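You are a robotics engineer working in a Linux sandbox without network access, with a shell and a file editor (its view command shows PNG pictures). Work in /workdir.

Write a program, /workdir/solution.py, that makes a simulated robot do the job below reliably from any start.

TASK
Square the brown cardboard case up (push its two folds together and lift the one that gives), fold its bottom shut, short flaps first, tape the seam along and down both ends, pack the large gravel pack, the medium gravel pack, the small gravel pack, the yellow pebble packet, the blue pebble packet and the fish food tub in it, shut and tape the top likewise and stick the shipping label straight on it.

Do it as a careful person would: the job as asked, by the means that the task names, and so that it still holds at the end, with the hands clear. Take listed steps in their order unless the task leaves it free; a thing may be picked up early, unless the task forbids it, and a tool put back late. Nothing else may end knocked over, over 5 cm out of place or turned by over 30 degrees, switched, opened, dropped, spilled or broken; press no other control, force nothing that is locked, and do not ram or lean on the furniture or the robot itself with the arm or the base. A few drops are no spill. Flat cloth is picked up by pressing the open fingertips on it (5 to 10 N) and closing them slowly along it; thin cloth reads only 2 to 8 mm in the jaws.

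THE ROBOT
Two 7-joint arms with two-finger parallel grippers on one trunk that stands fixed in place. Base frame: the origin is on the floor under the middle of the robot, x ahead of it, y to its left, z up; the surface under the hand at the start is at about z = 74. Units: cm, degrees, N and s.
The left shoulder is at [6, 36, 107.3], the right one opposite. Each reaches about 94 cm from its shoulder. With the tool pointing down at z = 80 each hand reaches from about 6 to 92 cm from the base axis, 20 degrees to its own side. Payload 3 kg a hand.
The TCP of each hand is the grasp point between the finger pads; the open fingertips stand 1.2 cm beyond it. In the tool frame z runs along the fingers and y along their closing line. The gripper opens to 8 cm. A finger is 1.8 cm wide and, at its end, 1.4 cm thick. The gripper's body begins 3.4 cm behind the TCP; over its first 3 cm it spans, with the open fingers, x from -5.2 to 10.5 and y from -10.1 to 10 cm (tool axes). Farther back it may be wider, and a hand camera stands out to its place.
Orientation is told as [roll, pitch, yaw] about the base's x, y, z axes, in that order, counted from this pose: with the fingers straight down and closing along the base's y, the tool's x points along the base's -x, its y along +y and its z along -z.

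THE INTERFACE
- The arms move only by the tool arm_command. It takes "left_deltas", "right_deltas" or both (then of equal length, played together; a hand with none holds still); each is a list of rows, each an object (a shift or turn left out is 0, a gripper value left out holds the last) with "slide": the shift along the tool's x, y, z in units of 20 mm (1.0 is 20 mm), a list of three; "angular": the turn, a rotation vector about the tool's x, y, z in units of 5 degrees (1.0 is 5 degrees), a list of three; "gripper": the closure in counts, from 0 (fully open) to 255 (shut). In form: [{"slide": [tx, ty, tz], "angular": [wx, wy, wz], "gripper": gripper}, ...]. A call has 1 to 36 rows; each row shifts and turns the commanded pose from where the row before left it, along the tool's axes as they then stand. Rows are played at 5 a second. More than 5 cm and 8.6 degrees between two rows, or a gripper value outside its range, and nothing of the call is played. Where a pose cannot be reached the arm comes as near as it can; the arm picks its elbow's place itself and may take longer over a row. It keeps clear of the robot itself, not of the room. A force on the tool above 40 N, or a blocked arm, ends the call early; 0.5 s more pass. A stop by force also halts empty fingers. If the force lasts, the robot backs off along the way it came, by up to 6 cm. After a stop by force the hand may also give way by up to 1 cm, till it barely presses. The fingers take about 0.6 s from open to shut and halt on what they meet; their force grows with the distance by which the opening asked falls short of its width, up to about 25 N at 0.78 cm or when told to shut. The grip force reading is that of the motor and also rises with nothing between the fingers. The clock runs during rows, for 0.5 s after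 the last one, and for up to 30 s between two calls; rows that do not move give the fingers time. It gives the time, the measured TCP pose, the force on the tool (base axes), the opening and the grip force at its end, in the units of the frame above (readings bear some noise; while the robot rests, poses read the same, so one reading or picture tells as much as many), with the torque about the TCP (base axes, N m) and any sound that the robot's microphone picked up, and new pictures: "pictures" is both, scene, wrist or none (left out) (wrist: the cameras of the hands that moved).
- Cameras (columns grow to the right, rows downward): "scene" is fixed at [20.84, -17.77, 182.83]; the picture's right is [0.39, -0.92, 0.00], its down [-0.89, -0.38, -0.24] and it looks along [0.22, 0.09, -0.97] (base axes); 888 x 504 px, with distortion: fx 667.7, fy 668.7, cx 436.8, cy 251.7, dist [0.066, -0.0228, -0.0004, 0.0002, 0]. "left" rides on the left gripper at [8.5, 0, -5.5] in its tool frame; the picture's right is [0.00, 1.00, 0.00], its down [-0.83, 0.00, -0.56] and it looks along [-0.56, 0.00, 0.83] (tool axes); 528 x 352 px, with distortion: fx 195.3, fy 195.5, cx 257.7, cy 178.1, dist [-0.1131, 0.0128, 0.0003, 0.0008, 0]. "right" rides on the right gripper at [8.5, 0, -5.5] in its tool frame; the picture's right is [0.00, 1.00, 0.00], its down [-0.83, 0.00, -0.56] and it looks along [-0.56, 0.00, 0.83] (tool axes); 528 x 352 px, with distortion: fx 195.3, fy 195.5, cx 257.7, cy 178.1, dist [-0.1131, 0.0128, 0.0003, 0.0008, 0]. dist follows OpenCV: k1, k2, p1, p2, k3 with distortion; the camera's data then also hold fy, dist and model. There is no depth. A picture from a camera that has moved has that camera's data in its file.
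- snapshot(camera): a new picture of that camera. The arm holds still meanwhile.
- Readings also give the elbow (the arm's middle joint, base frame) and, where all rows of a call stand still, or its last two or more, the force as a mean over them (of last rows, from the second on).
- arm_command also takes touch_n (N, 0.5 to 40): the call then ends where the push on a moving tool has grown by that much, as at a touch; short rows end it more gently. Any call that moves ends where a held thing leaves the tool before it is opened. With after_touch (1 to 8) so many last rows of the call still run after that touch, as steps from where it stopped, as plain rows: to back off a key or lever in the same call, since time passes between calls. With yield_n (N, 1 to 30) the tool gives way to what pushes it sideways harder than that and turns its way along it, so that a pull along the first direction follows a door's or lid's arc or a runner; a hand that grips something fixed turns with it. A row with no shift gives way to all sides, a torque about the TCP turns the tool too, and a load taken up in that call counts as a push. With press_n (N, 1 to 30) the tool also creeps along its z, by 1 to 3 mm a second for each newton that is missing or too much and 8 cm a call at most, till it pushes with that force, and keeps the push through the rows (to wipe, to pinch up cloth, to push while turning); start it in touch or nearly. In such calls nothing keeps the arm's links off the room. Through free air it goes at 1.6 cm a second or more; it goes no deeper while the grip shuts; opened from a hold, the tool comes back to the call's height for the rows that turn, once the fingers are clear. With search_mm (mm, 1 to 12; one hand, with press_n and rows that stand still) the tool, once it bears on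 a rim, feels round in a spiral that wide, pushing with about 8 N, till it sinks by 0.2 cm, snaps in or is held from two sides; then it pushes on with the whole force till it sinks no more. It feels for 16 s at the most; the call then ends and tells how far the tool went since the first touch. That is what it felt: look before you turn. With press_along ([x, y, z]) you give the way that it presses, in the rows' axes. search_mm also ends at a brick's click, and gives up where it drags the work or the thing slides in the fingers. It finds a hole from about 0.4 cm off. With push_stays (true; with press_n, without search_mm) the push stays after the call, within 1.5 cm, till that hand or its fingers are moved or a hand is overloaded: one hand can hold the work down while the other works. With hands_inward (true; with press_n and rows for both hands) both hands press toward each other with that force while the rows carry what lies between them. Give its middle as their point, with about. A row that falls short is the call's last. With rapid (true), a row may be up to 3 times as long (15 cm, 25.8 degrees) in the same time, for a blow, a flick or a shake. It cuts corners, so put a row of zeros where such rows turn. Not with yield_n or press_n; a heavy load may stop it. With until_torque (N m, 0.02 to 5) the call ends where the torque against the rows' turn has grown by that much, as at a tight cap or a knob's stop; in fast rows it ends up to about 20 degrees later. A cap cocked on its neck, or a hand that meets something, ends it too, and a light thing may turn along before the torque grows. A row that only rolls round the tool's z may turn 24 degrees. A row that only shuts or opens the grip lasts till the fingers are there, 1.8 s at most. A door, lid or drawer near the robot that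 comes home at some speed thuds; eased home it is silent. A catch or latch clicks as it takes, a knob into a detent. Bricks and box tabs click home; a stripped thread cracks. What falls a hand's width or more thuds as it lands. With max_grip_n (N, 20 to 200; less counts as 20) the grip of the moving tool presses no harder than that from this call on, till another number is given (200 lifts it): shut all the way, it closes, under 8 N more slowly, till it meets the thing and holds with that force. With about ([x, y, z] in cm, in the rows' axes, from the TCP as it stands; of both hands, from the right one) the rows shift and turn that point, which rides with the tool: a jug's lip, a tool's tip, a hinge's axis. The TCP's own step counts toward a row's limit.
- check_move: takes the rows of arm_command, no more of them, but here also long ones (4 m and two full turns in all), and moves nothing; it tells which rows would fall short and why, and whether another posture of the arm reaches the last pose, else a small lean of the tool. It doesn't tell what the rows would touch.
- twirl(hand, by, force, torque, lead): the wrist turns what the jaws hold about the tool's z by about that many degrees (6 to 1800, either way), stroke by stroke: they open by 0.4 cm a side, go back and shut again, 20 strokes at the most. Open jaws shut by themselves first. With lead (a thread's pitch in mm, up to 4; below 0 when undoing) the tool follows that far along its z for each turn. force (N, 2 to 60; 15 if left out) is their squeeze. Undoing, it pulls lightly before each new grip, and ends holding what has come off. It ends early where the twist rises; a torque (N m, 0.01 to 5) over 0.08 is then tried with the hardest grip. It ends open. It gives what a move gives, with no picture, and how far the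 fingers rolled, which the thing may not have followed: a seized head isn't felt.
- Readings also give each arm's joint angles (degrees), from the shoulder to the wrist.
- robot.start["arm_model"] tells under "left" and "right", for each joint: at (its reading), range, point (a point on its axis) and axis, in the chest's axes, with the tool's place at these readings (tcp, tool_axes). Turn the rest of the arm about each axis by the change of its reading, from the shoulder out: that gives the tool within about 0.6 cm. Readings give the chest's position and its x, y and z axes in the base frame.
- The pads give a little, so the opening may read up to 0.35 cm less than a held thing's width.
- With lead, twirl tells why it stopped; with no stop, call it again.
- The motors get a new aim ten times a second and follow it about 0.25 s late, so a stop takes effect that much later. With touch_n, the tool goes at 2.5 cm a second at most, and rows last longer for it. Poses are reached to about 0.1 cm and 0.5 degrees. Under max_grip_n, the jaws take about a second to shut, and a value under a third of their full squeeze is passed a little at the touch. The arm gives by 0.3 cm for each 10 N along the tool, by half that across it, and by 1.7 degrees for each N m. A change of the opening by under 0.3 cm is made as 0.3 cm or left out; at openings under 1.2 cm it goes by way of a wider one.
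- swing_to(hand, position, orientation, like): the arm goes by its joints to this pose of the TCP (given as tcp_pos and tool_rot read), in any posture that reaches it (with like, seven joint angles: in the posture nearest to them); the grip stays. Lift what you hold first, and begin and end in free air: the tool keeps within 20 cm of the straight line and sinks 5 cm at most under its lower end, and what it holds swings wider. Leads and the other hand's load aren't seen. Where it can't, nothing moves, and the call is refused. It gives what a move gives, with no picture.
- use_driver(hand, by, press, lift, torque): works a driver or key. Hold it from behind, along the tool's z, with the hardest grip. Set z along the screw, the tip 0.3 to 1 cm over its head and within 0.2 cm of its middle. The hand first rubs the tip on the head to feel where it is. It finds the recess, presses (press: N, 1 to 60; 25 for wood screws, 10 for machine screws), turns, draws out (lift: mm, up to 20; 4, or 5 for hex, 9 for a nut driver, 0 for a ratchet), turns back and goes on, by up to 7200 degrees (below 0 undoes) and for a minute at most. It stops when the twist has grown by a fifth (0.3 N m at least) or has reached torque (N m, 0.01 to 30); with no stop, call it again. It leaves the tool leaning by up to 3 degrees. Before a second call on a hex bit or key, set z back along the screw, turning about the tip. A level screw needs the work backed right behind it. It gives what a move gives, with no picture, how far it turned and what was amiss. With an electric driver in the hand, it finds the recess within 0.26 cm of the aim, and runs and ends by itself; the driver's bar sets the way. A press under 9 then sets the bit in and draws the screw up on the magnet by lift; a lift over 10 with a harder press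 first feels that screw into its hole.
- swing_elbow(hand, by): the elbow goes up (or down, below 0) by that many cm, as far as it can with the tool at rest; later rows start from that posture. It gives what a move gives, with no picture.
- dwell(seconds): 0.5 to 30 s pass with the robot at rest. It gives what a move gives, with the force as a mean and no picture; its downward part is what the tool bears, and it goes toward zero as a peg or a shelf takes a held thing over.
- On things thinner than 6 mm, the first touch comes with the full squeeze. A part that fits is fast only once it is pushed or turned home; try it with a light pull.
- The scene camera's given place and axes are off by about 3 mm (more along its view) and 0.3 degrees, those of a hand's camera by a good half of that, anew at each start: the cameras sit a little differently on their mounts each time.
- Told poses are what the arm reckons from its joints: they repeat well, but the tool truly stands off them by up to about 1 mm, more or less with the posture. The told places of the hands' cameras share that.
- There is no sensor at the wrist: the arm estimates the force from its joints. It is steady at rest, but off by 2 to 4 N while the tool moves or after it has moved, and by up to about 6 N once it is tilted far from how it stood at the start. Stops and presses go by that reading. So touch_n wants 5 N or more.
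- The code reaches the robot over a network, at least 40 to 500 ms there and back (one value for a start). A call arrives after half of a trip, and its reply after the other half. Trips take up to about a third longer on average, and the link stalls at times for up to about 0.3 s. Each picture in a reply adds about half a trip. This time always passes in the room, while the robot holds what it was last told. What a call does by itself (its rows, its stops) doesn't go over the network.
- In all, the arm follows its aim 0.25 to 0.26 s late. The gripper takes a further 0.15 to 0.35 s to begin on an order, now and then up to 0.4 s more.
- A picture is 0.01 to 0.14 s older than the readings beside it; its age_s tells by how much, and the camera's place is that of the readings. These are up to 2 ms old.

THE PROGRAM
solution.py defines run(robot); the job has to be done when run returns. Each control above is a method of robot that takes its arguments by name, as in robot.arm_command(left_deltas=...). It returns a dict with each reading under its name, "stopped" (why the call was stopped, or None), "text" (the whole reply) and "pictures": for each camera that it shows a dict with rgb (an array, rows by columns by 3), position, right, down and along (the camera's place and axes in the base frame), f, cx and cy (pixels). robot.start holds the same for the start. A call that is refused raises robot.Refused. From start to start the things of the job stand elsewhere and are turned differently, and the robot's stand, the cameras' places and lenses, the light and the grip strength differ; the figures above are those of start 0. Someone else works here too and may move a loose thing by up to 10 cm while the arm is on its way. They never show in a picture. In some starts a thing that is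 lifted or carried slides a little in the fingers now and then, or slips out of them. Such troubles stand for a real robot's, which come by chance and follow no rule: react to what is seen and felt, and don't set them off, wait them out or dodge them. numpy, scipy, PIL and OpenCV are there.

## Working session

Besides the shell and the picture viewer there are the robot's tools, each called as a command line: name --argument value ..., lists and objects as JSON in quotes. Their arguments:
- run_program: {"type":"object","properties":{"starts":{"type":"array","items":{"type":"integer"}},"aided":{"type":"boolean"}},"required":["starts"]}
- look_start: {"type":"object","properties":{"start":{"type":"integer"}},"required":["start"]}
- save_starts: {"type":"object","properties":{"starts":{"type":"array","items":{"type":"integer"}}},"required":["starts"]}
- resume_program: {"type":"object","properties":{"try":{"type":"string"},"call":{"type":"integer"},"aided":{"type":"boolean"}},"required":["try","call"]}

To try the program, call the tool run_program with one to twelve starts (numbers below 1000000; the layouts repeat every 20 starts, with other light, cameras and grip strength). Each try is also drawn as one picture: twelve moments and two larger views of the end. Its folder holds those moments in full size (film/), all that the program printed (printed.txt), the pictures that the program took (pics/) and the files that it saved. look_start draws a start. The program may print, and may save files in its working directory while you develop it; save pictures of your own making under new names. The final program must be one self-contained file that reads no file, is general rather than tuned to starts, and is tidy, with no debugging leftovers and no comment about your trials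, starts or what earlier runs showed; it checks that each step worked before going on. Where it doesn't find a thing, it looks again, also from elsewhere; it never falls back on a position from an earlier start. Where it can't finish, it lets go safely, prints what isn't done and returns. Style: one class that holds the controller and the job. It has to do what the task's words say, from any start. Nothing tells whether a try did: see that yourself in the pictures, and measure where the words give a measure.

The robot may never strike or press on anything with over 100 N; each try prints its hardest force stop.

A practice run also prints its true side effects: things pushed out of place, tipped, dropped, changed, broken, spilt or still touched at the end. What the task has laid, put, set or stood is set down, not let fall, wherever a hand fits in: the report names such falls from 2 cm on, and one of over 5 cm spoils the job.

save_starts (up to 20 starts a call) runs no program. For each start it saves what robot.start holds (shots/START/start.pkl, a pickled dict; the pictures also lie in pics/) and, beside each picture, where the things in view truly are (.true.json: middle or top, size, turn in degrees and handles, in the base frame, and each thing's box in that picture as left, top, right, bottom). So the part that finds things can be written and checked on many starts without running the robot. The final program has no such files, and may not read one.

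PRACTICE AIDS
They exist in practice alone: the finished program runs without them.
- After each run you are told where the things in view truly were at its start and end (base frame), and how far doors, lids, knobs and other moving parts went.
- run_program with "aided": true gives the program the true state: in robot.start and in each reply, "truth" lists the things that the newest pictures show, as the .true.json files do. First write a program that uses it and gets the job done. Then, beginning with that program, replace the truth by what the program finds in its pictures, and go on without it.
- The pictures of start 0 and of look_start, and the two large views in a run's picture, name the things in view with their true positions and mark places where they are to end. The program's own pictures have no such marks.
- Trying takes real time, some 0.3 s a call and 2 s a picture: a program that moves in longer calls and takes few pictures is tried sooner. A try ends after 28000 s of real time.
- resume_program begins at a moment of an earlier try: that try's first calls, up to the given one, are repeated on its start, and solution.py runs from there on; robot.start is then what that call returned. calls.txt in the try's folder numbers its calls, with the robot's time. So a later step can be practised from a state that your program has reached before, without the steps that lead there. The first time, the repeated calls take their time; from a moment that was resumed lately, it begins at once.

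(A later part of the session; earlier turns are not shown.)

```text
truly, at the end (base frame, cm): brown cardboard case middle [59.9, -21.2, 79.1], turned -90.0 degrees; shipping label middle [48.3, -21.5, 84.3], turned 0.0 degrees; brown cardboard case right top flap middle [51.8, -29.6, 83.8], turned to 89.9 degrees (shut 90.0, open 0.0); brown cardboard case right wall middle [51.9, -33.6, 79.1], turned to 88.7 degrees (shut 90.0, open 0.0); brown cardboard case back top flap middle [47.7, -21.6, 84.1], turned to 90.2 degrees (shut 90.0, open 0.0)
truly, parts that move: brown cardboard case back wall turns from 90 (shut) to 0 (open) degrees: 178 at the start, 46.9 to 178 on the way, 91.3 at the end; brown cardboard case back top flap turns from 90 (shut) to 0 (open) degrees: 0 at the start, -102.9 to 90.3 on the way, 90.2 at the end; brown cardboard case back bottom flap turns from 90 (shut) to 0 (open) degrees: 0 at the start, 0 to 90.3 on the way, 90 at the end; brown cardboard case front top flap turns from 90 (shut) to 0 (open) degrees: 0 at the start, -99.6 to 89.9 on the way, 89.8 at the end; brown cardboard case left wall turns from 90 (shut) to 0 (open) degrees: 2 at the start, 2 to 133.1 on the way, 88.7 at the end; brown cardboard case front bottom flap turns from 90 (shut) to 0 (open) degrees: 0 at the start, 0 to 90.4 on the way, 90 at the end; brown cardboard case left top flap turns from 90 (shut) to 0 (open) degrees: 0 at the start, -98.2 to 101.6 on the way, 89.9 at the end; brown cardboard case left bottom flap turns from 90 (shut) to 0 (open) degrees: 0 at the start, 0 to 142.6 on the way, 89.7 at the end
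Tape: 0.0 cm of the seam are bare, and it runs 7.0 and 6.5 cm down the ends.
Trying again, as the small gravel pack is no longer where it was.
Tape: 0.0 cm of the seam are bare, and it runs 7.0 and 7.0 cm down the ends.
Label: it lies 1 degrees off the line of the seam.
The case is packed, taped and labelled.

start 331: the program ran to its end; ended at 1079 s after 529 calls; force stops 0; side effects: none; picture: runs/139_start331/film.png
truly, at the start (base frame, cm): brown cardboard case middle [49.0, -10.0, 74.1], turned -90.0 degrees; large gravel pack middle [35.1, 20.7, 76.3], turned -92.0 degrees; brown cardboard case inside top [44.5, -10.0, 82.3], turned -90.0 degrees; medium gravel pack middle [43.4, 20.7, 76.0], turned -89.0 degrees; small gravel pack middle [51.7, 20.7, 75.8], turned -86.0 degrees; yellow pebble packet middle [35.1, 31.4, 75.7], turned -88.0 degrees; blue pebble packet middle [43.4, 31.4, 75.7], turned -93.0 degrees; fish food tub middle [51.7, 31.4, 76.3], turned -90.0 degrees; shipping label middle [66.5, -45.0, 81.5], turned -90.0 degrees; brown cardboard case back wall middle [49.0, -26.0, 75.0], turned to 178.0 degrees (shut 90.0, open 0.0); brown cardboard case back top flap middle [58.0, -26.0, 75.0], turned to 0.0 degrees (shut 90.0, open 0.0); brown cardboard case front top flap middle [58.0, -10.0, 74.1], turned to 0.0 degrees (shut 90.0, open 0.0); brown cardboard case left wall middle [49.0, -6.0, 74.8], turned to 2.0 degrees (shut 90.0, open 0.0); brown cardboard case left top flap middle [57.7, -6.0, 74.8], turned to 0.0 degrees (shut 90.0, open 0.0); order tray middle [43.4, 25.2, 74.6], turned -90.0 degrees; brown cardboard case back bottom flap middle [40.0, -26.0, 75.0], turned to 0.0 degrees (shut 90.0, open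 0.0)
truly, at the end (base frame, cm): brown cardboard case middle [55.2, -21.9, 79.1], turned -88.0 degrees; shipping label middle [42.6, -23.2, 84.3], turned 1.0 degrees; brown cardboard case right top flap middle [47.1, -30.5, 83.8], turned to 89.9 degrees (shut 90.0, open 0.0); brown cardboard case right wall middle [47.4, -34.6, 79.1], turned to 88.3 degrees (shut 90.0, open 0.0); brown cardboard case back top flap middle [42.9, -22.7, 84.1], turned to 90.2 degrees (shut 90.0, open 0.0); order tray middle [43.4, 25.2, 74.6], turned -90.0 degrees; blue tape gun middle [49.2, -56.9, 76.9], turned 9.0 degrees; brown cardboard case front top flap middle [51.1, -22.0, 84.1], turned to 89.8 degrees (shut 90.0, open 0.0); brown cardboard case back wall middle [38.9, -22.9, 79.1], turned to 91.7 degrees (shut 90.0, open 0.0)
truly, parts that move: brown cardboard case back wall turns from 90 (shut) to 0 (open) degrees: 178 at the start, 46.4 to 178 on the way, 91.7 at the end; brown cardboard case back top flap turns from 90 (shut) to 0 (open) degrees: 0 at the start, -100.4 to 90.3 on the way, 90.2 at the end; brown cardboard case front top flap turns from 90 (shut) to 0 (open) degrees: 0 at the start, -97 to 90 on the way, 89.8 at the end; brown cardboard case left wall turns from 90 (shut) to 0 (open) degrees: 2 at the start, 2 to 133.6 on the way, 88.3 at the end; brown cardboard case left top flap turns from 90 (shut) to 0 (open) degrees: 0 at the start, -98.1 to 101.9 on the way, 89.9 at the end; brown cardboard case back bottom flap turns from 90 (shut) to 0 (open) degrees: 0 at the start, 0 to 90.3 on the way, 90 at the end; brown cardboard case front bottom flap turns from 90 (shut) to 0 (open) degrees: 0 at the start, 0 to 90.5 on the way, 90 at the end; brown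 cardboard case left bottom flap turns from 90 (shut) to 0 (open) degrees: 0 at the start, 0 to 154.2 on the way, 89.7 at the end
Tape: 0.0 cm of the seam are bare, and it runs 7.0 and 5.8 cm down the ends.
Tape: 0.0 cm of the seam are bare, and it runs 7.0 and 7.0 cm down the ends.
Label: it lies 0 degrees off the line of the seam.
The case is packed, taped and labelled.

start 333: the program ran to its end; ended at 1174 s after 559 calls; force stops 0; side effects: none; picture: runs/139_start333/film.png
truly, at the start (base frame, cm): brown cardboard case middle [54.9, -7.4, 74.1], turned -92.0 degrees; large gravel pack middle [40.7, 14.9, 76.3], turned -96.0 degrees; brown cardboard case inside top [50.5, -7.2, 82.3], turned -92.0 degrees; medium gravel pack middle [49.0, 14.4, 76.0], turned -93.0 degrees; small gravel pack middle [57.3, 13.9, 75.8], turned -90.0 degrees; yellow pebble packet middle [41.4, 25.6, 75.7], turned -92.0 degrees; blue pebble packet middle [49.7, 25.1, 75.7], turned -97.0 degrees; fish food tub middle [57.9, 24.6, 76.3], turned -94.0 degrees; shipping label middle [74.5, -44.9, 81.5], turned -89.0 degrees; brown cardboard case back top flap middle [63.4, -23.6, 75.0], turned to 0.0 degrees (shut 90.0, open 0.0); brown cardboard case back wall middle [54.4, -23.3, 75.0], turned to 178.0 degrees (shut 90.0, open 0.0); brown cardboard case back bottom flap middle [45.3, -23.0, 75.0], turned to 0.0 degrees (shut 90.0, open 0.0); label feeder middle [78.0, -44.8, 77.7], turned -89.0 degrees; brown cardboard case front top flap middle [64.0, -7.7, 74.1], turned to 0.0 degrees (shut 90.0, open 0.0); brown cardboard case left top flap middle [63.8, -3.6, 74.8], turned to 0.0 degrees (shut 90.0, open 0.0); order tray middle [49.3, 18.9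, 74.6], turned -94.0 degrees
truly, at the end (base frame, cm): brown cardboard case middle [60.0, -21.1, 79.1], turned -89.0 degrees; shipping label middle [47.5, -21.4, 84.3], turned 1.0 degrees; brown cardboard case right top flap middle [51.9, -29.5, 83.8], turned to 89.9 degrees (shut 90.0, open 0.0); brown cardboard case right wall middle [52.0, -33.6, 79.1], turned to 88.7 degrees (shut 90.0, open 0.0); brown cardboard case back top flap middle [47.8, -21.6, 84.1], turned to 90.2 degrees (shut 90.0, open 0.0); order tray middle [49.3, 18.9, 74.6], turned -94.0 degrees
truly, parts that move: brown cardboard case back top flap turns from 90 (shut) to 0 (open) degrees: 0 at the start, -100.6 to 90.3 on the way, 90.2 at the end; brown cardboard case back wall turns from 90 (shut) to 0 (open) degrees: 178 at the start, 46.4 to 178 on the way, 91.3 at the end; brown cardboard case back bottom flap turns from 90 (shut) to 0 (open) degrees: 0 at the start, 0 to 90.4 on the way, 90 at the end; brown cardboard case front top flap turns from 90 (shut) to 0 (open) degrees: 0 at the start, -99.7 to 90.1 on the way, 89.7 at the end; brown cardboard case left top flap turns from 90 (shut) to 0 (open) degrees: 0 at the start, -98.8 to 102.9 on the way, 89.9 at the end; brown cardboard case left wall turns from 90 (shut) to 0 (open) degrees: 2 at the start, 2 to 133.6 on the way, 88.7 at the end; brown cardboard case left bottom flap turns from 90 (shut) to 0 (open) degrees: 0 at the start, 0 to 150.2 on the way, 89.7 at the end; brown cardboard case front bottom flap turns from 90 (shut) to 0 (open) degrees: 0 at the start, 0 to 90.5 on the way, 90 at the end
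Tape: 0.0 cm of the seam are bare, and it runs 6.2 and 5.2 cm down the ends.
Trying again, as stopped in row 5 (left hand): the held thing left the tool.
Tape: 0.0 cm of the seam are bare, and it runs 7.0 and 7.0 cm down the ends.
Label: it lies 0 degrees off the line of the seam.
The case is packed, taped and labelled.

start 335: the program ran to its end; ended at 1138 s after 522 calls; force stops 1, the hardest at 40 N; side effects: none; picture: runs/139_start335/film.png
truly, at the start (base frame, cm): brown cardboard case middle [38.9, -24.5, 74.1], turned -92.0 degrees; large gravel pack middle [32.7, 2.0, 76.3], turned -92.0 degrees; brown cardboard case inside top [34.4, -24.3, 82.3], turned -92.0 degrees; medium gravel pack middle [41.0, 2.0, 76.0], turned -89.0 degrees; small gravel pack middle [49.3, 2.0, 75.8], turned -86.0 degrees; yellow pebble packet middle [32.7, 12.7, 75.7], turned -88.0 degrees; blue pebble packet middle [41.0, 12.7, 75.7], turned -93.0 degrees; fish food tub middle [49.3, 12.7, 76.3], turned -90.0 degrees; shipping label middle [61.5, -55.0, 81.5], turned -90.0 degrees; order tray middle [41.0, 6.5, 74.6], turned -90.0 degrees; brown cardboard case back top flap middle [47.4, -40.7, 75.0], turned to 0.0 degrees (shut 90.0, open 0.0); brown cardboard case back wall middle [38.4, -40.4, 75.0], turned to 178.0 degrees (shut 90.0, open 0.0); label feeder middle [65.0, -55.0, 77.7], turned -90.0 degrees; brown cardboard case front top flap middle [47.9, -24.8, 74.1], turned to 0.0 degrees (shut 90.0, open 0.0); brown cardboard case left top flap middle [47.7, -20.7, 74.8], turned to 0.0 degrees (shut 90.0, open 0.0); teal t-shirt middle [71.2, 22.9, 77.4], its own corners (two of the hem, then the upper outer ends) [[72.3, 19.7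, 75.2], [73.0, 22.3, 74.5], [79.8, 28.7, 74.5], [61.2, 20.2, 74.6]], the middle of its top edge [69.5, 27.3, 74.6], 21% lying open
truly, at the end (base frame, cm): brown cardboard case middle [53.8, -30.4, 79.1], turned -88.0 degrees; shipping label middle [41.3, -31.1, 84.3], turned 3.0 degrees; brown cardboard case right top flap middle [45.9, -39.1, 83.8], turned to 89.8 degrees (shut 90.0, open 0.0); brown cardboard case back top flap middle [41.6, -31.4, 84.1], turned to 90.1 degrees (shut 90.0, open 0.0); brown cardboard case right wall middle [46.2, -43.1, 79.1], turned to 87.9 degrees (shut 90.0, open 0.0); brown cardboard case front top flap middle [49.8, -30.6, 84.1], turned to 90.0 degrees (shut 90.0, open 0.0); brown cardboard case back wall middle [37.6, -31.6, 79.1], turned to 92.1 degrees (shut 90.0, open 0.0); brown cardboard case left top flap middle [45.5, -22.9, 83.8], turned to 89.8 degrees (shut 90.0, open 0.0); order tray middle [41.0, 6.5, 74.6], turned -90.0 degrees
truly, parts that move: brown cardboard case back top flap turns from 90 (shut) to 0 (open) degrees: 0 at the start, -96.8 to 90.3 on the way, 90.1 at the end; brown cardboard case back wall turns from 90 (shut) to 0 (open) degrees: 178 at the start, 46.7 to 178 on the way, 92.1 at the end; brown cardboard case front top flap turns from 90 (shut) to 0 (open) degrees: 0 at the start, -98 to 90.2 on the way, 90 at the end; brown cardboard case left top flap turns from 90 (shut) to 0 (open) degrees: 0 at the start, -96 to 101.9 on the way, 89.8 at the end; brown cardboard case back bottom flap turns from 90 (shut) to 0 (open) degrees: 0 at the start, 0 to 90.3 on the way, 90 at the end; brown cardboard case left wall turns from 90 (shut) to 0 (open) degrees: 2 at the start, 2 to 133.3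 on the way, 87.9 at the end; brown cardboard case left bottom flap turns from 90 (shut) to 0 (open) degrees: 0 at the start, 0 to 151.4 on the way, 89.7 at the end; brown cardboard case front bottom flap turns from 90 (shut) to 0 (open) degrees: 0 at the start, 0 to 90.4 on the way, 90 at the end
Tape: 0.0 cm of the seam are bare, and it runs 5.8 and 6.0 cm down the ends.
Tape: 0.0 cm of the seam are bare, and it runs 7.0 and 7.0 cm down the ends.
Label: it lies 1 degrees off the line of the seam.
The case is packed, taped and labelled.

start 336: the program ran to its end; ended at 1170 s after 534 calls; force stops 0; side effects: none; picture: runs/139_start336/film.png
truly, at the start (base frame, cm): brown cardboard case middle [49.0, -11.5, 74.1], turned -78.0 degrees; large gravel pack middle [42.7, 14.0, 76.3], turned -91.0 degrees; brown cardboard case inside top [44.6, -12.4, 82.3], turned -78.0 degrees; medium gravel pack middle [51.0, 14.1, 76.0], turned -88.0 degrees; small gravel pack middle [59.3, 14.2, 75.8], turned -85.0 degrees; yellow pebble packet middle [42.6, 24.7, 75.7], turned -87.0 degrees; blue pebble packet middle [50.9, 24.8, 75.7], turned -92.0 degrees; fish food tub middle [59.2, 24.9, 76.3], turned -89.0 degrees; shipping label middle [71.5, -45.0, 81.5], turned -90.0 degrees; brown cardboard case back wall middle [52.3, -27.2, 75.0], turned to 178.0 degrees (shut 90.0, open 0.0); order tray middle [50.9, 18.6, 74.6], turned -89.0 degrees; brown cardboard case back bottom flap middle [43.4, -29.0, 75.0], turned to 0.0 degrees (shut 90.0, open 0.0); brown cardboard case back top flap middle [61.1, -25.3, 75.0], turned to 0.0 degrees (shut 90.0, open 0.0); brown cardboard case front bottom flap middle [40.1, -13.4, 74.1], turned to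 0.0 degrees (shut 90.0, open 0.0); teal t-shirt middle [81.1, 32.9, 77.4], its own corners (two of the hem, then the upper outer ends) [[82.3, 29.7, 75.2], [82.9, 32.3, 74.5], [89.7, 38.8, 74.5], [71.2, 30.2, 74.6]], the middle of its top edge [79.4, 37.3, 74.6], 21% lying open; brown cardboard case front top flap middle [57.8, -9.6, 74.1], turned to 0.0 degrees (shut 90.0, open 0.0)
truly, at the end (base frame, cm): brown cardboard case middle [61.0, -22.3, 79.1], turned -90.0 degrees; shipping label middle [48.5, -23.1, 84.3], turned -2.0 degrees; brown cardboard case right top flap middle [52.6, -30.6, 83.8], turned to 89.9 degrees (shut 90.0, open 0.0); brown cardboard case back top flap middle [48.8, -22.8, 84.1], turned to 90.2 degrees (shut 90.0, open 0.0); brown cardboard case right wall middle [52.7, -34.7, 79.1], turned to 87.7 degrees (shut 90.0, open 0.0)
truly, parts that move: brown cardboard case back wall turns from 90 (shut) to 0 (open) degrees: 178 at the start, 46 to 178 on the way, 92.3 at the end; brown cardboard case back bottom flap turns from 90 (shut) to 0 (open) degrees: 0 at the start, 0 to 90.3 on the way, 90 at the end; brown cardboard case back top flap turns from 90 (shut) to 0 (open) degrees: 0 at the start, -99.9 to 90.3 on the way, 90.2 at the end; brown cardboard case front bottom flap turns from 90 (shut) to 0 (open) degrees: 0 at the start, 0 to 90.3 on the way, 90 at the end; brown cardboard case front top flap turns from 90 (shut) to 0 (open) degrees: 0 at the start, -96.9 to 90 on the way, 89.5 at the end; brown cardboard case left wall turns from 90 (shut) to 0 (open) degrees: 2 at the start, 2 to 134 on the way, 87.7 at the end; brown cardboard case left bottom flap turns from 90 (shut) to 0 (open) degrees: 0 at the start, 0 to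 147.6 on the way, 89.7 at the end; brown cardboard case left top flap turns from 90 (shut) to 0 (open) degrees: 0 at the start, -97.8 to 101.8 on the way, 89.9 at the end
Tape: 0.0 cm of the seam are bare, and it runs 7.0 and 5.5 cm down the ends.
Tape: 0.0 cm of the seam are bare, and it runs 7.0 and 7.0 cm down the ends.
Label: it lies 1 degrees off the line of the seam.
The case is packed, taped and labelled.

start 338: the program ran to its end; ended at 1113 s after 566 calls; force stops 0; side effects: none; picture: runs/139_start338/film.png
truly, at the start (base frame, cm): brown cardboard case middle [44.0, -10.0, 74.1], turned -90.0 degrees; large gravel pack middle [32.7, 12.0, 76.3], turned -92.0 degrees; brown cardboard case inside top [39.5, -10.0, 82.3], turned -90.0 degrees; medium gravel pack middle [41.0, 12.0, 76.0], turned -89.0 degrees; small gravel pack middle [49.3, 12.0, 75.8], turned -86.0 degrees; yellow pebble packet middle [32.7, 22.7, 75.7], turned -88.0 degrees; blue pebble packet middle [41.0, 22.7, 75.7], turned -93.0 degrees; fish food tub middle [49.3, 22.7, 76.3], turned -90.0 degrees; shipping label middle [61.5, -45.0, 81.5], turned -90.0 degrees; order tray middle [41.0, 16.5, 74.6], turned -90.0 degrees; brown cardboard case back top flap middle [53.0, -26.0, 75.0], turned to 0.0 degrees (shut 90.0, open 0.0); brown cardboard case right top flap middle [52.7, -30.0, 74.4], turned to -0.0 degrees (shut 90.0, open 0.0); teal t-shirt middle [71.2, 32.9, 77.4], its own corners (two of the hem, then the upper outer ends) [[72.3, 29.7, 75.2], [73.0, 32.3, 74.5], [79.8, 38.7, 74.5], [61.2, 30.2, 74.6]], the middle of its top edge [69.5, 37.3, 74.6], 21% lying open; brown cardboard case back wall middle [44.0, -26.0, 75.0], turned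 to 178.0 degrees (shut 90.0, open 0.0); pink washing tub middle [71.0, 32.8, 77.5], turned 0.0 degrees; brown cardboard case right wall middle [44.0, -30.0, 74.4], turned to 2.0 degrees (shut 90.0, open 0.0)
truly, at the end (base frame, cm): brown cardboard case middle [53.9, -21.8, 79.1], turned -89.0 degrees; shipping label middle [41.4, -22.5, 84.3], turned 1.0 degrees; brown cardboard case right top flap middle [45.9, -30.0, 83.8], turned to 89.9 degrees (shut 90.0, open 0.0); brown cardboard case right wall middle [45.9, -34.1, 79.1], turned to 89.5 degrees (shut 90.0, open 0.0); brown cardboard case back top flap middle [41.7, -22.0, 84.1], turned to 90.2 degrees (shut 90.0, open 0.0); blue tape gun middle [44.5, -57.2, 76.9], turned 9.0 degrees; order tray middle [41.0, 16.5, 74.6], turned -90.0 degrees; brown cardboard case front top flap middle [49.9, -21.8, 84.1], turned to 90.0 degrees (shut 90.0, open 0.0)
truly, parts that move: brown cardboard case back top flap turns from 90 (shut) to 0 (open) degrees: 0 at the start, -94.8 to 90.3 on the way, 90.2 at the end; brown cardboard case right top flap turns from 90 (shut) to 0 (open) degrees: -0 at the start, -97.2 to 101.7 on the way, 89.9 at the end; brown cardboard case back wall turns from 90 (shut) to 0 (open) degrees: 178 at the start, 46.4 to 178 on the way, 90.5 at the end; brown cardboard case right wall turns from 90 (shut) to 0 (open) degrees: 2 at the start, 2 to 133.6 on the way, 89.5 at the end; brown cardboard case back bottom flap turns from 90 (shut) to 0 (open) degrees: 0 at the start, 0 to 90.3 on the way, 90 at the end; brown cardboard case left wall turns from 90 (shut) to 0 (open) degrees: 2 at the start, 2 to 90.6 on the way, 89.5 at the end; brown cardboard case left bottom flap turns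 from 90 (shut) to 0 (open) degrees: 0 at the start, 0 to 144.7 on the way, 89.7 at the end; brown cardboard case left top flap turns from 90 (shut) to 0 (open) degrees: 0 at the start, -97.4 to 101 on the way, 89.9 at the end
Tape: 0.0 cm of the seam are bare, and it runs 7.0 and 6.2 cm down the ends.
Tape: 0.0 cm of the seam are bare, and it runs 7.0 and 7.0 cm down the ends.
Trying again, as the fingers met the label feeder.
Trying again, as the right hand fell short of its aim.
Label: it lies 1 degrees off the line of the seam.
The case is packed, taped and labelled.
```

```bash
cd /workdir; for d in runs/139_*; do echo "== $d"; cat $d/printed.txt; done
```

```text
== runs/139_start320
Tape: 0.0 cm of the seam are bare, and it runs 7.0 and 6.8 cm down the ends.
Tape: 0.0 cm of the seam are bare, and it runs 7.0 and 7.0 cm down the ends.
Label: it lies 1 degrees off the line of the seam.
The case is packed, taped and labelled.
== runs/139_start324
Tape: 0.0 cm of the seam are bare, and it runs 7.0 and 6.5 cm down the ends.
Tape: 0.0 cm of the seam are bare, and it runs 7.0 and 7.0 cm down the ends.
Label: it lies 1 degrees off the line of the seam.
The case is packed, taped and labelled.
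== runs/139_start325
Tape: 0.0 cm of the seam are bare, and it runs 7.0 and 6.2 cm down the ends.
Tape: 0.0 cm of the seam are bare, and it runs 7.0 and 7.0 cm down the ends.
Label: it lies 0 degrees off the line of the seam.
The case is packed, taped and labelled.
== runs/139_start326
Tape: 0.0 cm of the seam are bare, and it runs 7.0 and 6.2 cm down the ends.
Tape: 0.0 cm of the seam are bare, and it runs 7.0 and 7.0 cm down the ends.
Label: it lies 0 degrees off the line of the seam.
The case is packed, taped and labelled.
== runs/139_start327
Tape: 0.0 cm of the seam are bare, and it runs 6.8 and 5.8 cm down the ends.
Tape: 0.0 cm of the seam are bare, and it runs 7.0 and 7.0 cm down the ends.
Label: it lies 0 degrees off the line of the seam.
The case is packed, taped and labelled.
== runs/139_start328
Tape: 0.0 cm of the seam are bare, and it runs 7.0 and 6.5 cm down the ends.
Trying again, as the fish food tub is no longer where it was.
Tape: 0.0 cm of the seam are bare, and it runs 7.0 and 7.0 cm down the ends.
Label: it lies 1 degrees off the line of the seam.
The case is packed, taped and labelled.
== runs/139_start329
Tape: 0.0 cm of the seam are bare, and it runs 7.0 and 6.5 cm down the ends.
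Trying again, as the small gravel pack is no longer where it was.
Tape: 0.0 cm of the seam are bare, and it runs 7.0 and 7.0 cm down the ends.
Label: it lies 1 degrees off the line of the seam.
The case is packed, taped and labelled.
== runs/139_start331
Tape: 0.0 cm of the seam are bare, and it runs 7.0 and 5.8 cm down the ends.
Tape: 0.0 cm of the seam are bare, and it runs 7.0 and 7.0 cm down the ends.
Label: it lies 0 degrees off the line of the seam.
The case is packed, taped and labelled.
== runs/139_start333
Tape: 0.0 cm of the seam are bare, and it runs 6.2 and 5.2 cm down the ends.
Trying again, as stopped in row 5 (left hand): the held thing left the tool.
Tape: 0.0 cm of the seam are bare, and it runs 7.0 and 7.0 cm down the ends.
Label: it lies 0 degrees off the line of the seam.
The case is packed, taped and labelled.
== runs/139_start335
Tape: 0.0 cm of the seam are bare, and it runs 5.8 and 6.0 cm down the ends.
Tape: 0.0 cm of the seam are bare, and it runs 7.0 and 7.0 cm down the ends.
Label: it lies 1 degrees off the line of the seam.
The case is packed, taped and labelled.
== runs/139_start336
Tape: 0.0 cm of the seam are bare, and it runs 7.0 and 5.5 cm down the ends.
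Tape: 0.0 cm of the seam are bare, and it runs 7.0 and 7.0 cm down the ends.
Label: it lies 1 degrees off the line of the seam.
The case is packed, taped and labelled.
== runs/139_start338
Tape: 0.0 cm of the seam are bare, and it runs 7.0 and 6.2 cm down the ends.
Tape: 0.0 cm of the seam are bare, and it runs 7.0 and 7.0 cm down the ends.
Trying again, as the fingers met the label feeder.
Trying again, as the right hand fell short of its aim.
Label: it lies 1 degrees off the line of the seam.
The case is packed, taped and labelled.
```

```bash
cd /workdir; cat chk.py; ./chk.py 12 0 6; cp tmp/a.png tmp/chk_a.png; ./chk.py 12 6 12; cp tmp/a.png tmp/chk_b.png; cmp solution.py backup/sol_139.py && cmp solution.py runs/139_start320/solution.py && echo same
```

```text
#!/usr/bin/env python3
import sys,glob,re,cv2,numpy as np,json
n=int(sys.argv[1]); runs=sorted(glob.glob('/workdir/runs/*'))[-n:]
if len(sys.argv)>2: runs=runs[int(sys.argv[2]):int(sys.argv[3])]
rows=[]
for r in runs:
    P=sorted(glob.glob(r+'/pics/*.png')); P=[p for p in P if not p.split('/')[-1].startswith('000')]
    pairs=[(a,b) for a,b in zip(P,P[1:]) if 'left' in a[-9:] and 'right' in b[-10:] and int(re.findall(r'(\d+)_right',b)[0])-int(re.findall(r'(\d+)_left',a)[0])==1]
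    def crop(f,side):
        im=cv2.imread(f); x=20 if side==0 else 258
        return im[10:250,x:x+250]
    pk=int(sys.argv[4]) if len(sys.argv)>4 else -3
    t=[crop(pairs[6][0],0),crop(pairs[6][1],1),crop(pairs[pk][0],0),crop(pairs[pk][1],1),crop(pairs[-1][0],0),crop(pairs[-1][1],1)]
    row=np.hstack(t); cv2.putText(row,r.split('start')[1],(3,18),0,0.6,(0,0,255),2); rows.append(row)
cv2.imwrite('/workdir/tmp/a.png',np.vstack(rows))
same
```

View /workdir/tmp/chk_a.png

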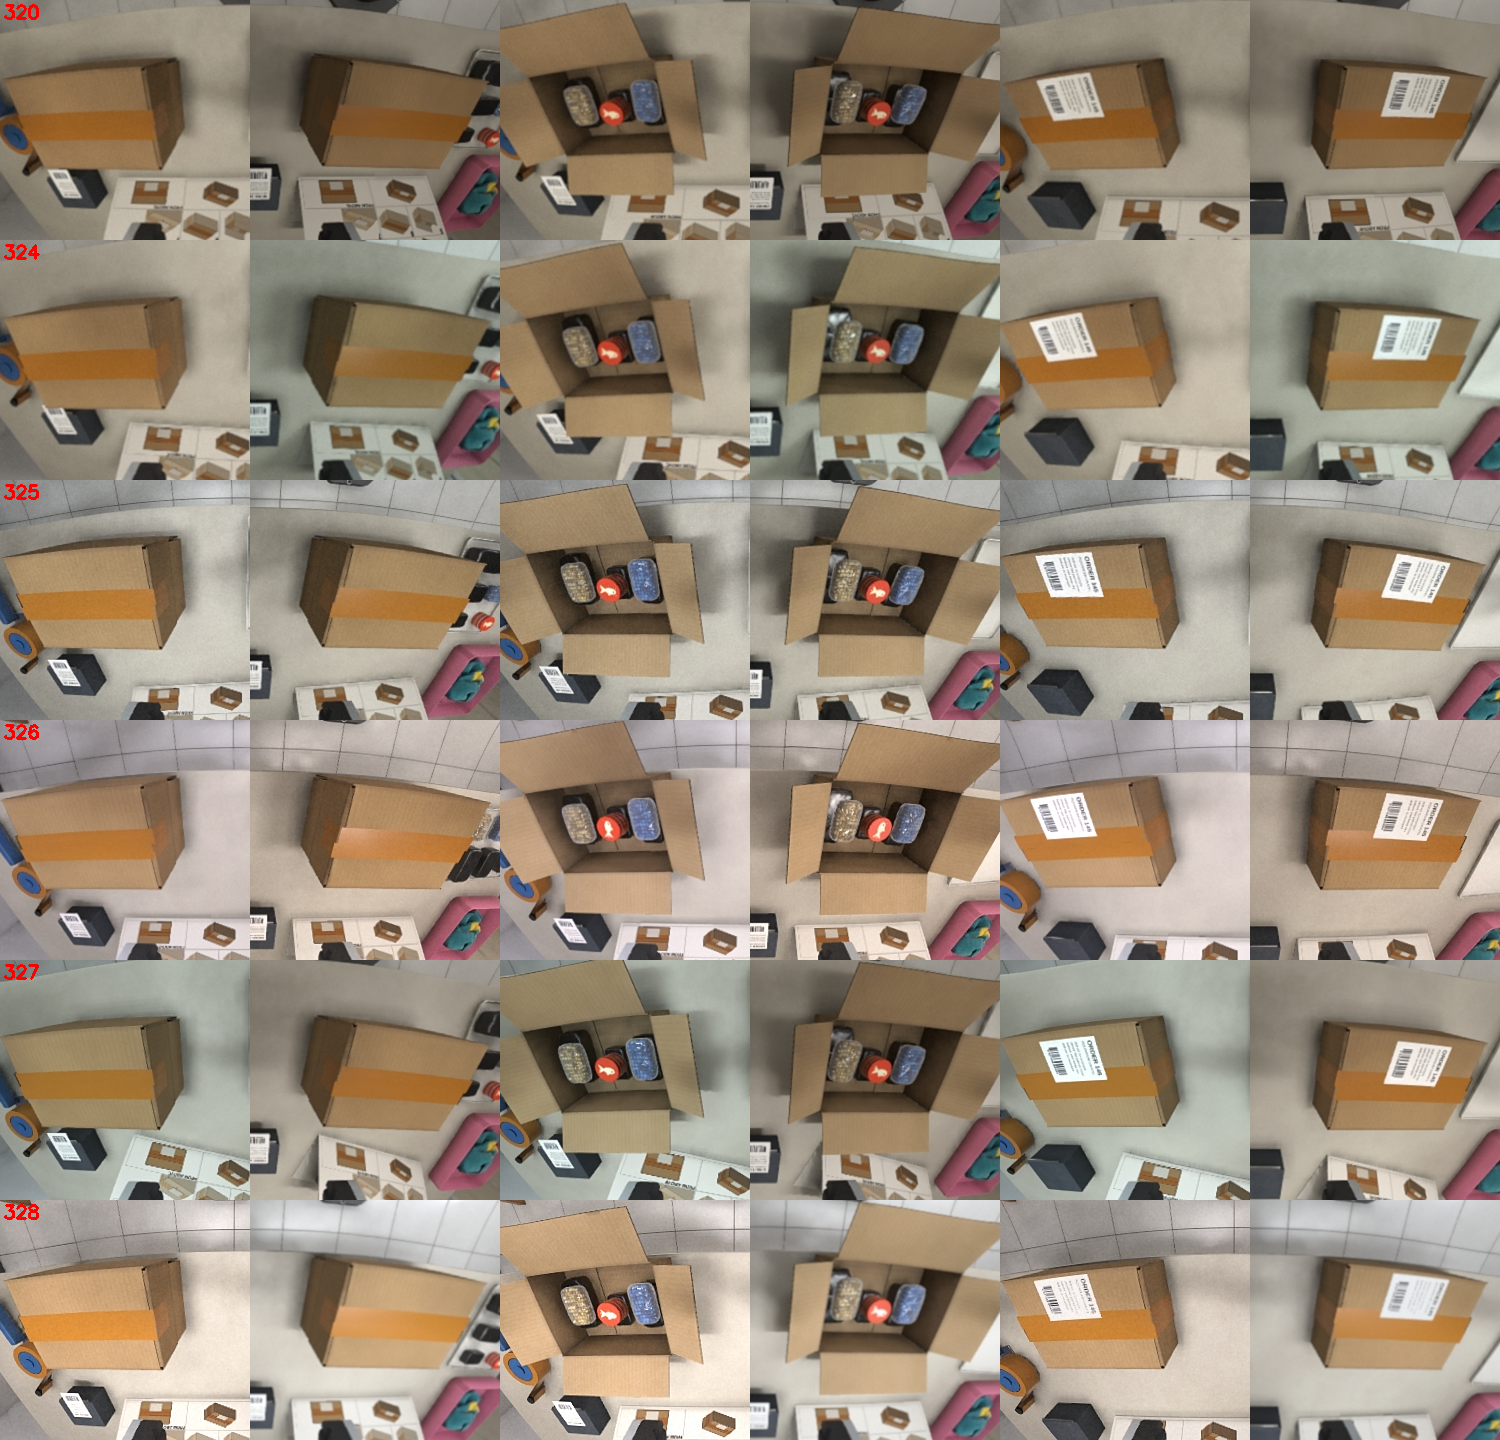

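View /workdir/tmp/chk_b.png

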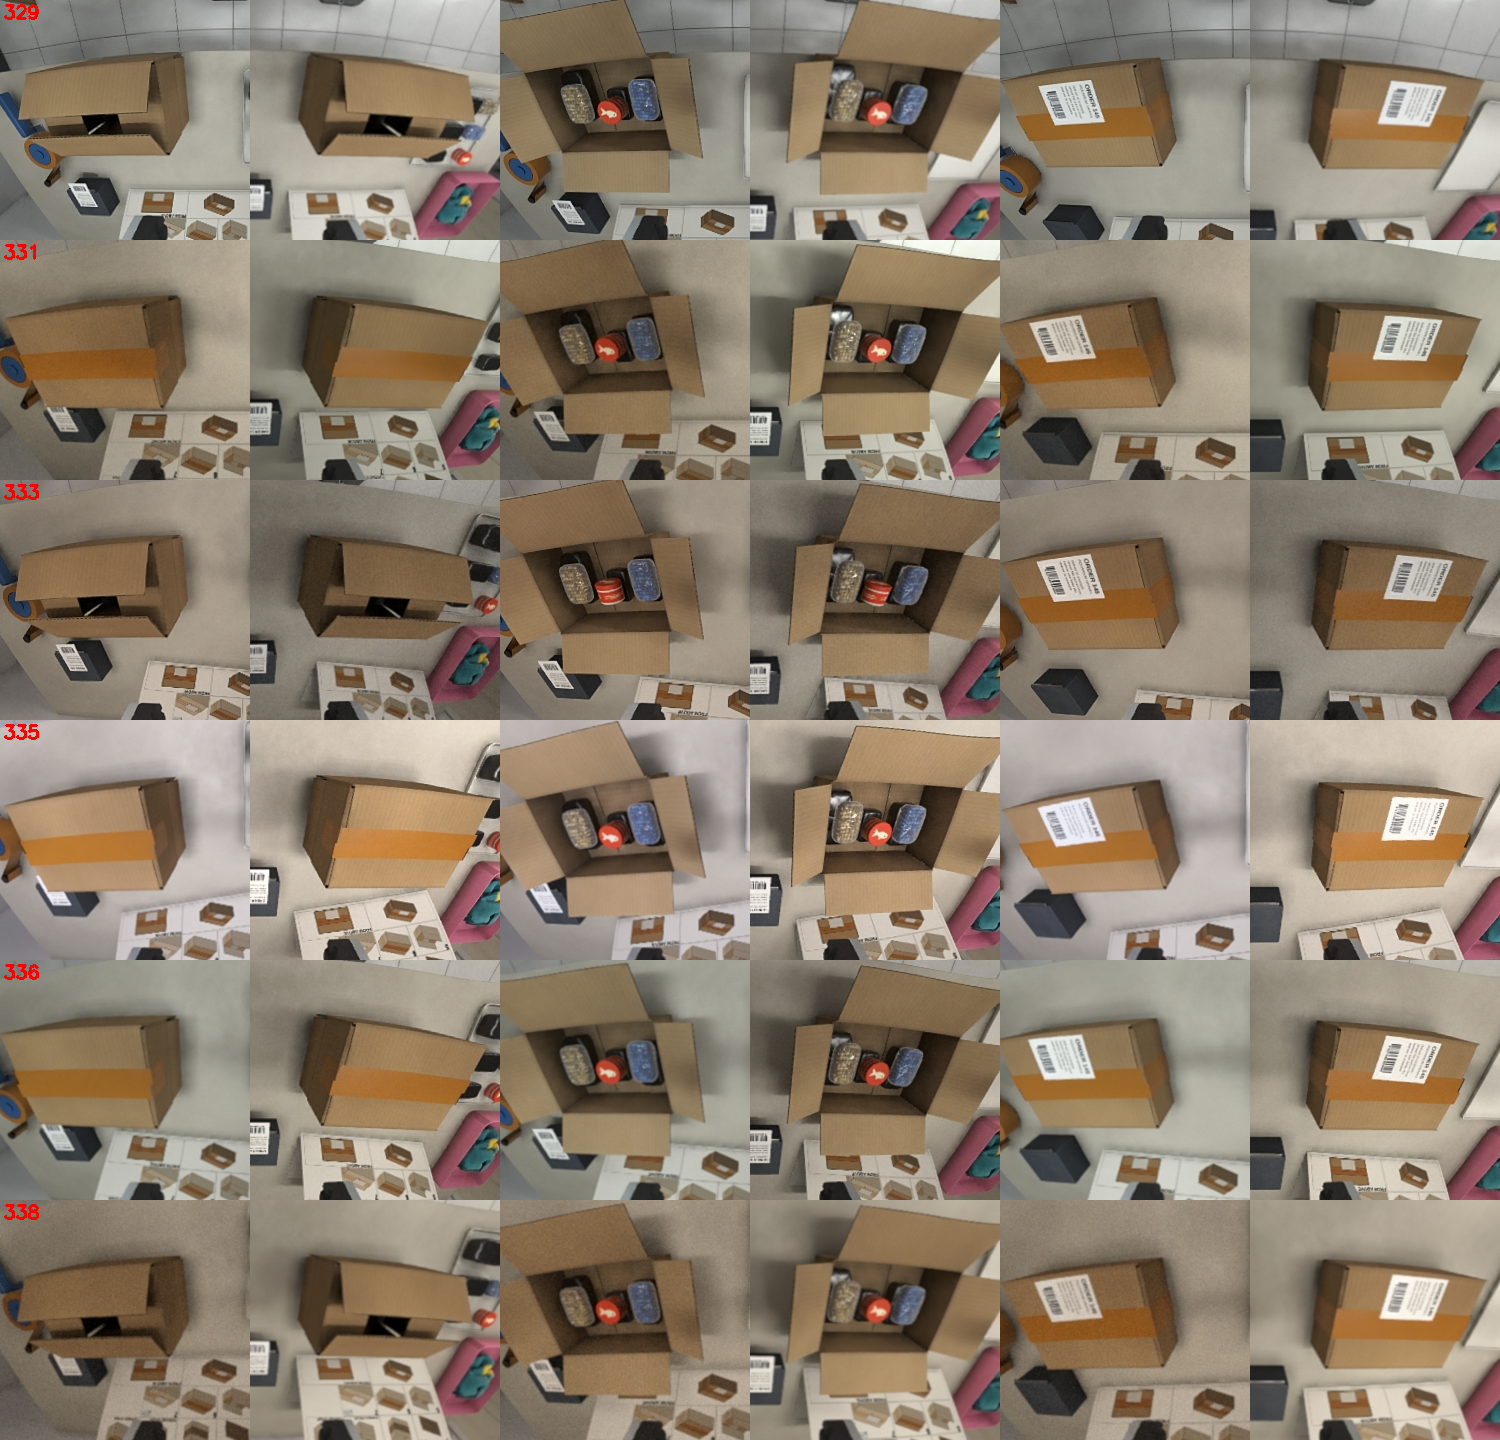

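```bash
cd /workdir; python3 - <<'EOF'
import glob,re,cv2,numpy as np
row=[]
for n in (329,333,338):
    r='runs/139_start%d'%n
    P=sorted(glob.glob(r+'/pics/*.png')); P=[p for p in P if not p.split('/')[-1].startswith('000')]
    pairs=[(a,b) for a,b in zip(P,P[1:]) if 'left' in a[-9:] and 'right' in b[-10:] and int(re.findall(r'(\d+)_right',b)[0])-int(re.findall(r'(\d+)_left',a)[0])==1]
    a,b=pairs[7]; t=np.hstack([cv2.imread(a)[10:250,20:270],cv2.imread(b)[10:250,258:508]]); cv2.putText(t,str(n),(3,18),0,0.6,(0,0,255),2); row.append(t)
rows=[np.hstack(row)]
ends=[]
for r in sorted(glob.glob('runs/139_*')):
    im=cv2.resize(cv2.imread(sorted(glob.glob(r+'/film/11*'))[0]),(500,284),interpolation=cv2.INTER_AREA); cv2.putText(im,r[-3:],(3,18),0,0.6,(0,0,255),2); ends.append(im)
rows+=[np.hstack(ends[i:i+3]) for i in range(0,12,3)]
cv2.imwrite('tmp/chk_c.png',np.vstack(rows))
EOF
grep -n -i -E "truth|open\(|pickle|imwrite|debug|trial|start [0-9]|run [0-9]|TODO|imread" solution.py; grep -n "^import\|^from\|^class \|^def run" solution.py; grep -n "#" solution.py | cut -c1-170; python3 -m pyflakes solution.py 2>&1 | head; awk 'length>128' solution.py | wc -l; head -14 solution.py
```

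```text
6:import contextlib
7:import functools
8:import itertools
9:import math
11:import cv2
12:import numpy as np
13:from scipy.optimize import minimize
14:from scipy.spatial.transform import Rotation
27:class Trouble(Exception):
31:class Short(Trouble):
406:class Packer:
1499:def run(robot):
17:DOWN = np.diag([-1.0, 1.0, -1.0])   # the tool with its fingers straight down
20:TIP = 1.2                           # the fingertips' distance beyond the TCP
21:HALF_LENGTH, HALF_WIDTH, HEIGHT = 12.3, 8.3, 10.3   # the made-up case, outside
97:# ---- shapes: lists of convex parts, each given by its corners ----
135:MIDDLE = (5.15, 8.3, 13.0, 8.3)     # the height of the case's middle after 0 to 3 quarter turns
136:FLAT = [block((-13, 13), (-40.35, -0.15), (0.1, 0.6))]     # from the middle of its left fold
138:FEEDER = [block((-2.4, 9.4), (-6, 6), (0, FEEDER_TOP - 0.1))]   # from the middle of the label on it
141:# How the tape gun can rest: its roll about the handle, its pitch and the height of its middle. It belongs in the first.
142:# Upside down, it balances on its roll of tape at any pitch.
164:# ---- vision ----
165:# A view is a picture without its distortion. Its tone holds, per pixel, how much redder, bluer and
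166:# brighter than the table it is (as logarithms). Evidence is a map from -1 (not the thing) to 1 (the thing).
391:# name: size, colour, the hand's pitch and roll in the case, and the place of the TCP there
409:    EASY = [0, -15, 0, 135, 0, 60, 0]   # a posture far from all joint limits
416:        self.table = {}                     # the table's tone in each hand's camera
417:        self.edge = None                    # the x of the table's near edge
418:        self.site = self.gun = self.label = None    # where the case, the tape gun and the label were last seen
419:        self.bench = self.gun_place = None          # where the case is worked on, and where the gun belongs
421:        self.shear = 0.0                    # how far the case's walls are out of square
422:        self.sag = 0.0                      # how far the held tape gun's nose is out of line
423:        self.unloaded = vec(0, 0, 0)        # the force reading with the tape gun in free air
424:        self.rips = 0                       # how often tape was heard coming off its roll
425:        self.held = self.grasp = None       # which of the goods is in the left hand, and the site it was taken at
426:        self.contents = None                # how the inside of the case looked after the last thing went in
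427:        self.goods = {}                     # the sites of the goods that are still to be packed
429:    # ---- controller ----
567:    # ---- looking ----
697:    # ---- squaring the case ----
761:        # While the case is nearly flat its creases have little lever, and need time to give.
767:        # Let the walls back down and set the left fingers higher, where they can follow the wall.
772:        # The right hand now presses the case to the table, so that the left one can leave.
782:    # ---- turning the case over ----
807:    # ---- folding the flaps ----
919:    # ---- taping ----
1087:        # The left hand moves into the line of the push that is to come.
1148:    # ---- packing ----
1311:    # ---- labelling ----
1394:    # ---- the job ----
1471:        postures = [[85, 53, -100, 146, 110, 45, 0], [-34, 26, 35, 123, 40, -13, 38]]   # for a near and a far feeder
python3.13: No module named pyflakes
0
"""Make up a cardboard case, pack it, tape it and label it with a two-armed robot.

Units are cm, degrees, N and s. A pose is a pair (position, rotation matrix of the tool).
A site is (x, y, yaw): a frame that lies on the table top.
"""
import contextlib
import functools
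import itertools
import math

import cv2
import numpy as np
from scipy.optimize import minimize
from scipy.spatial.transform import Rotation
```

View /workdir/tmp/chk_c.png

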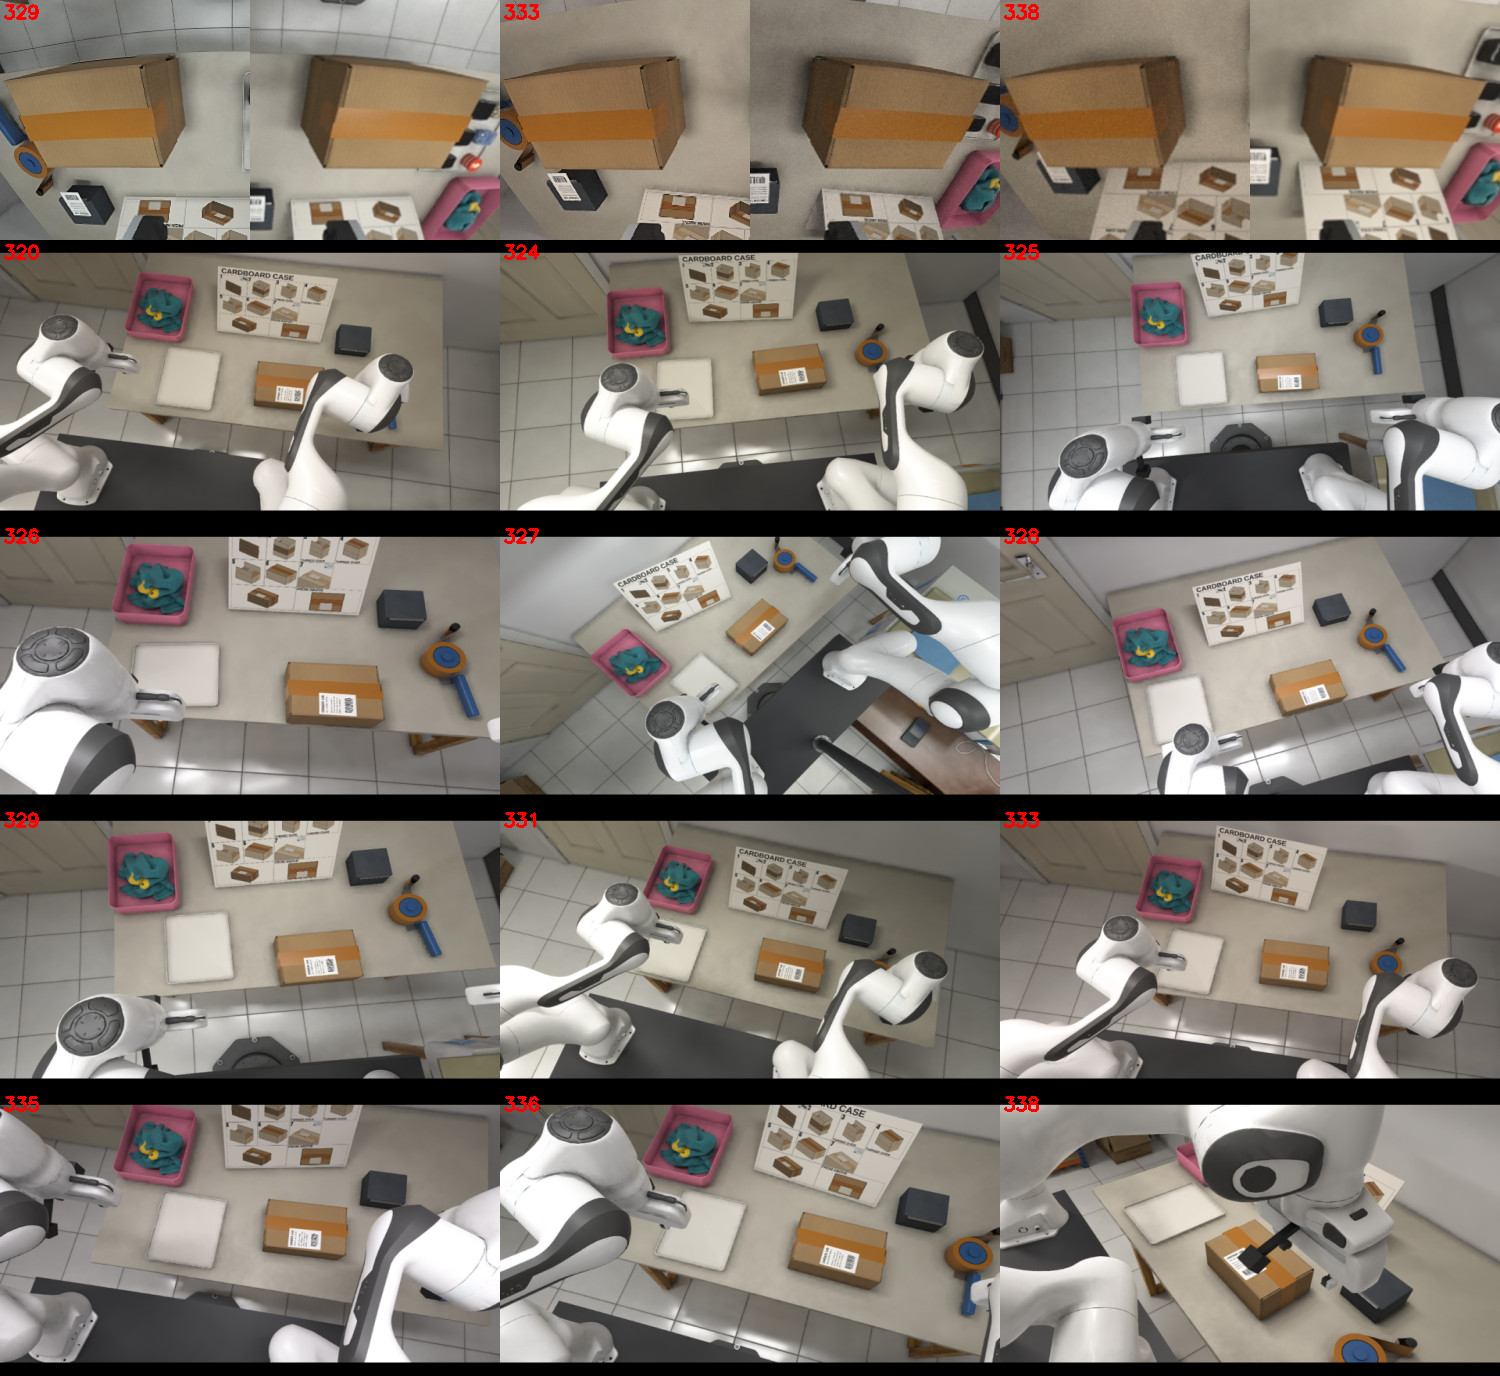

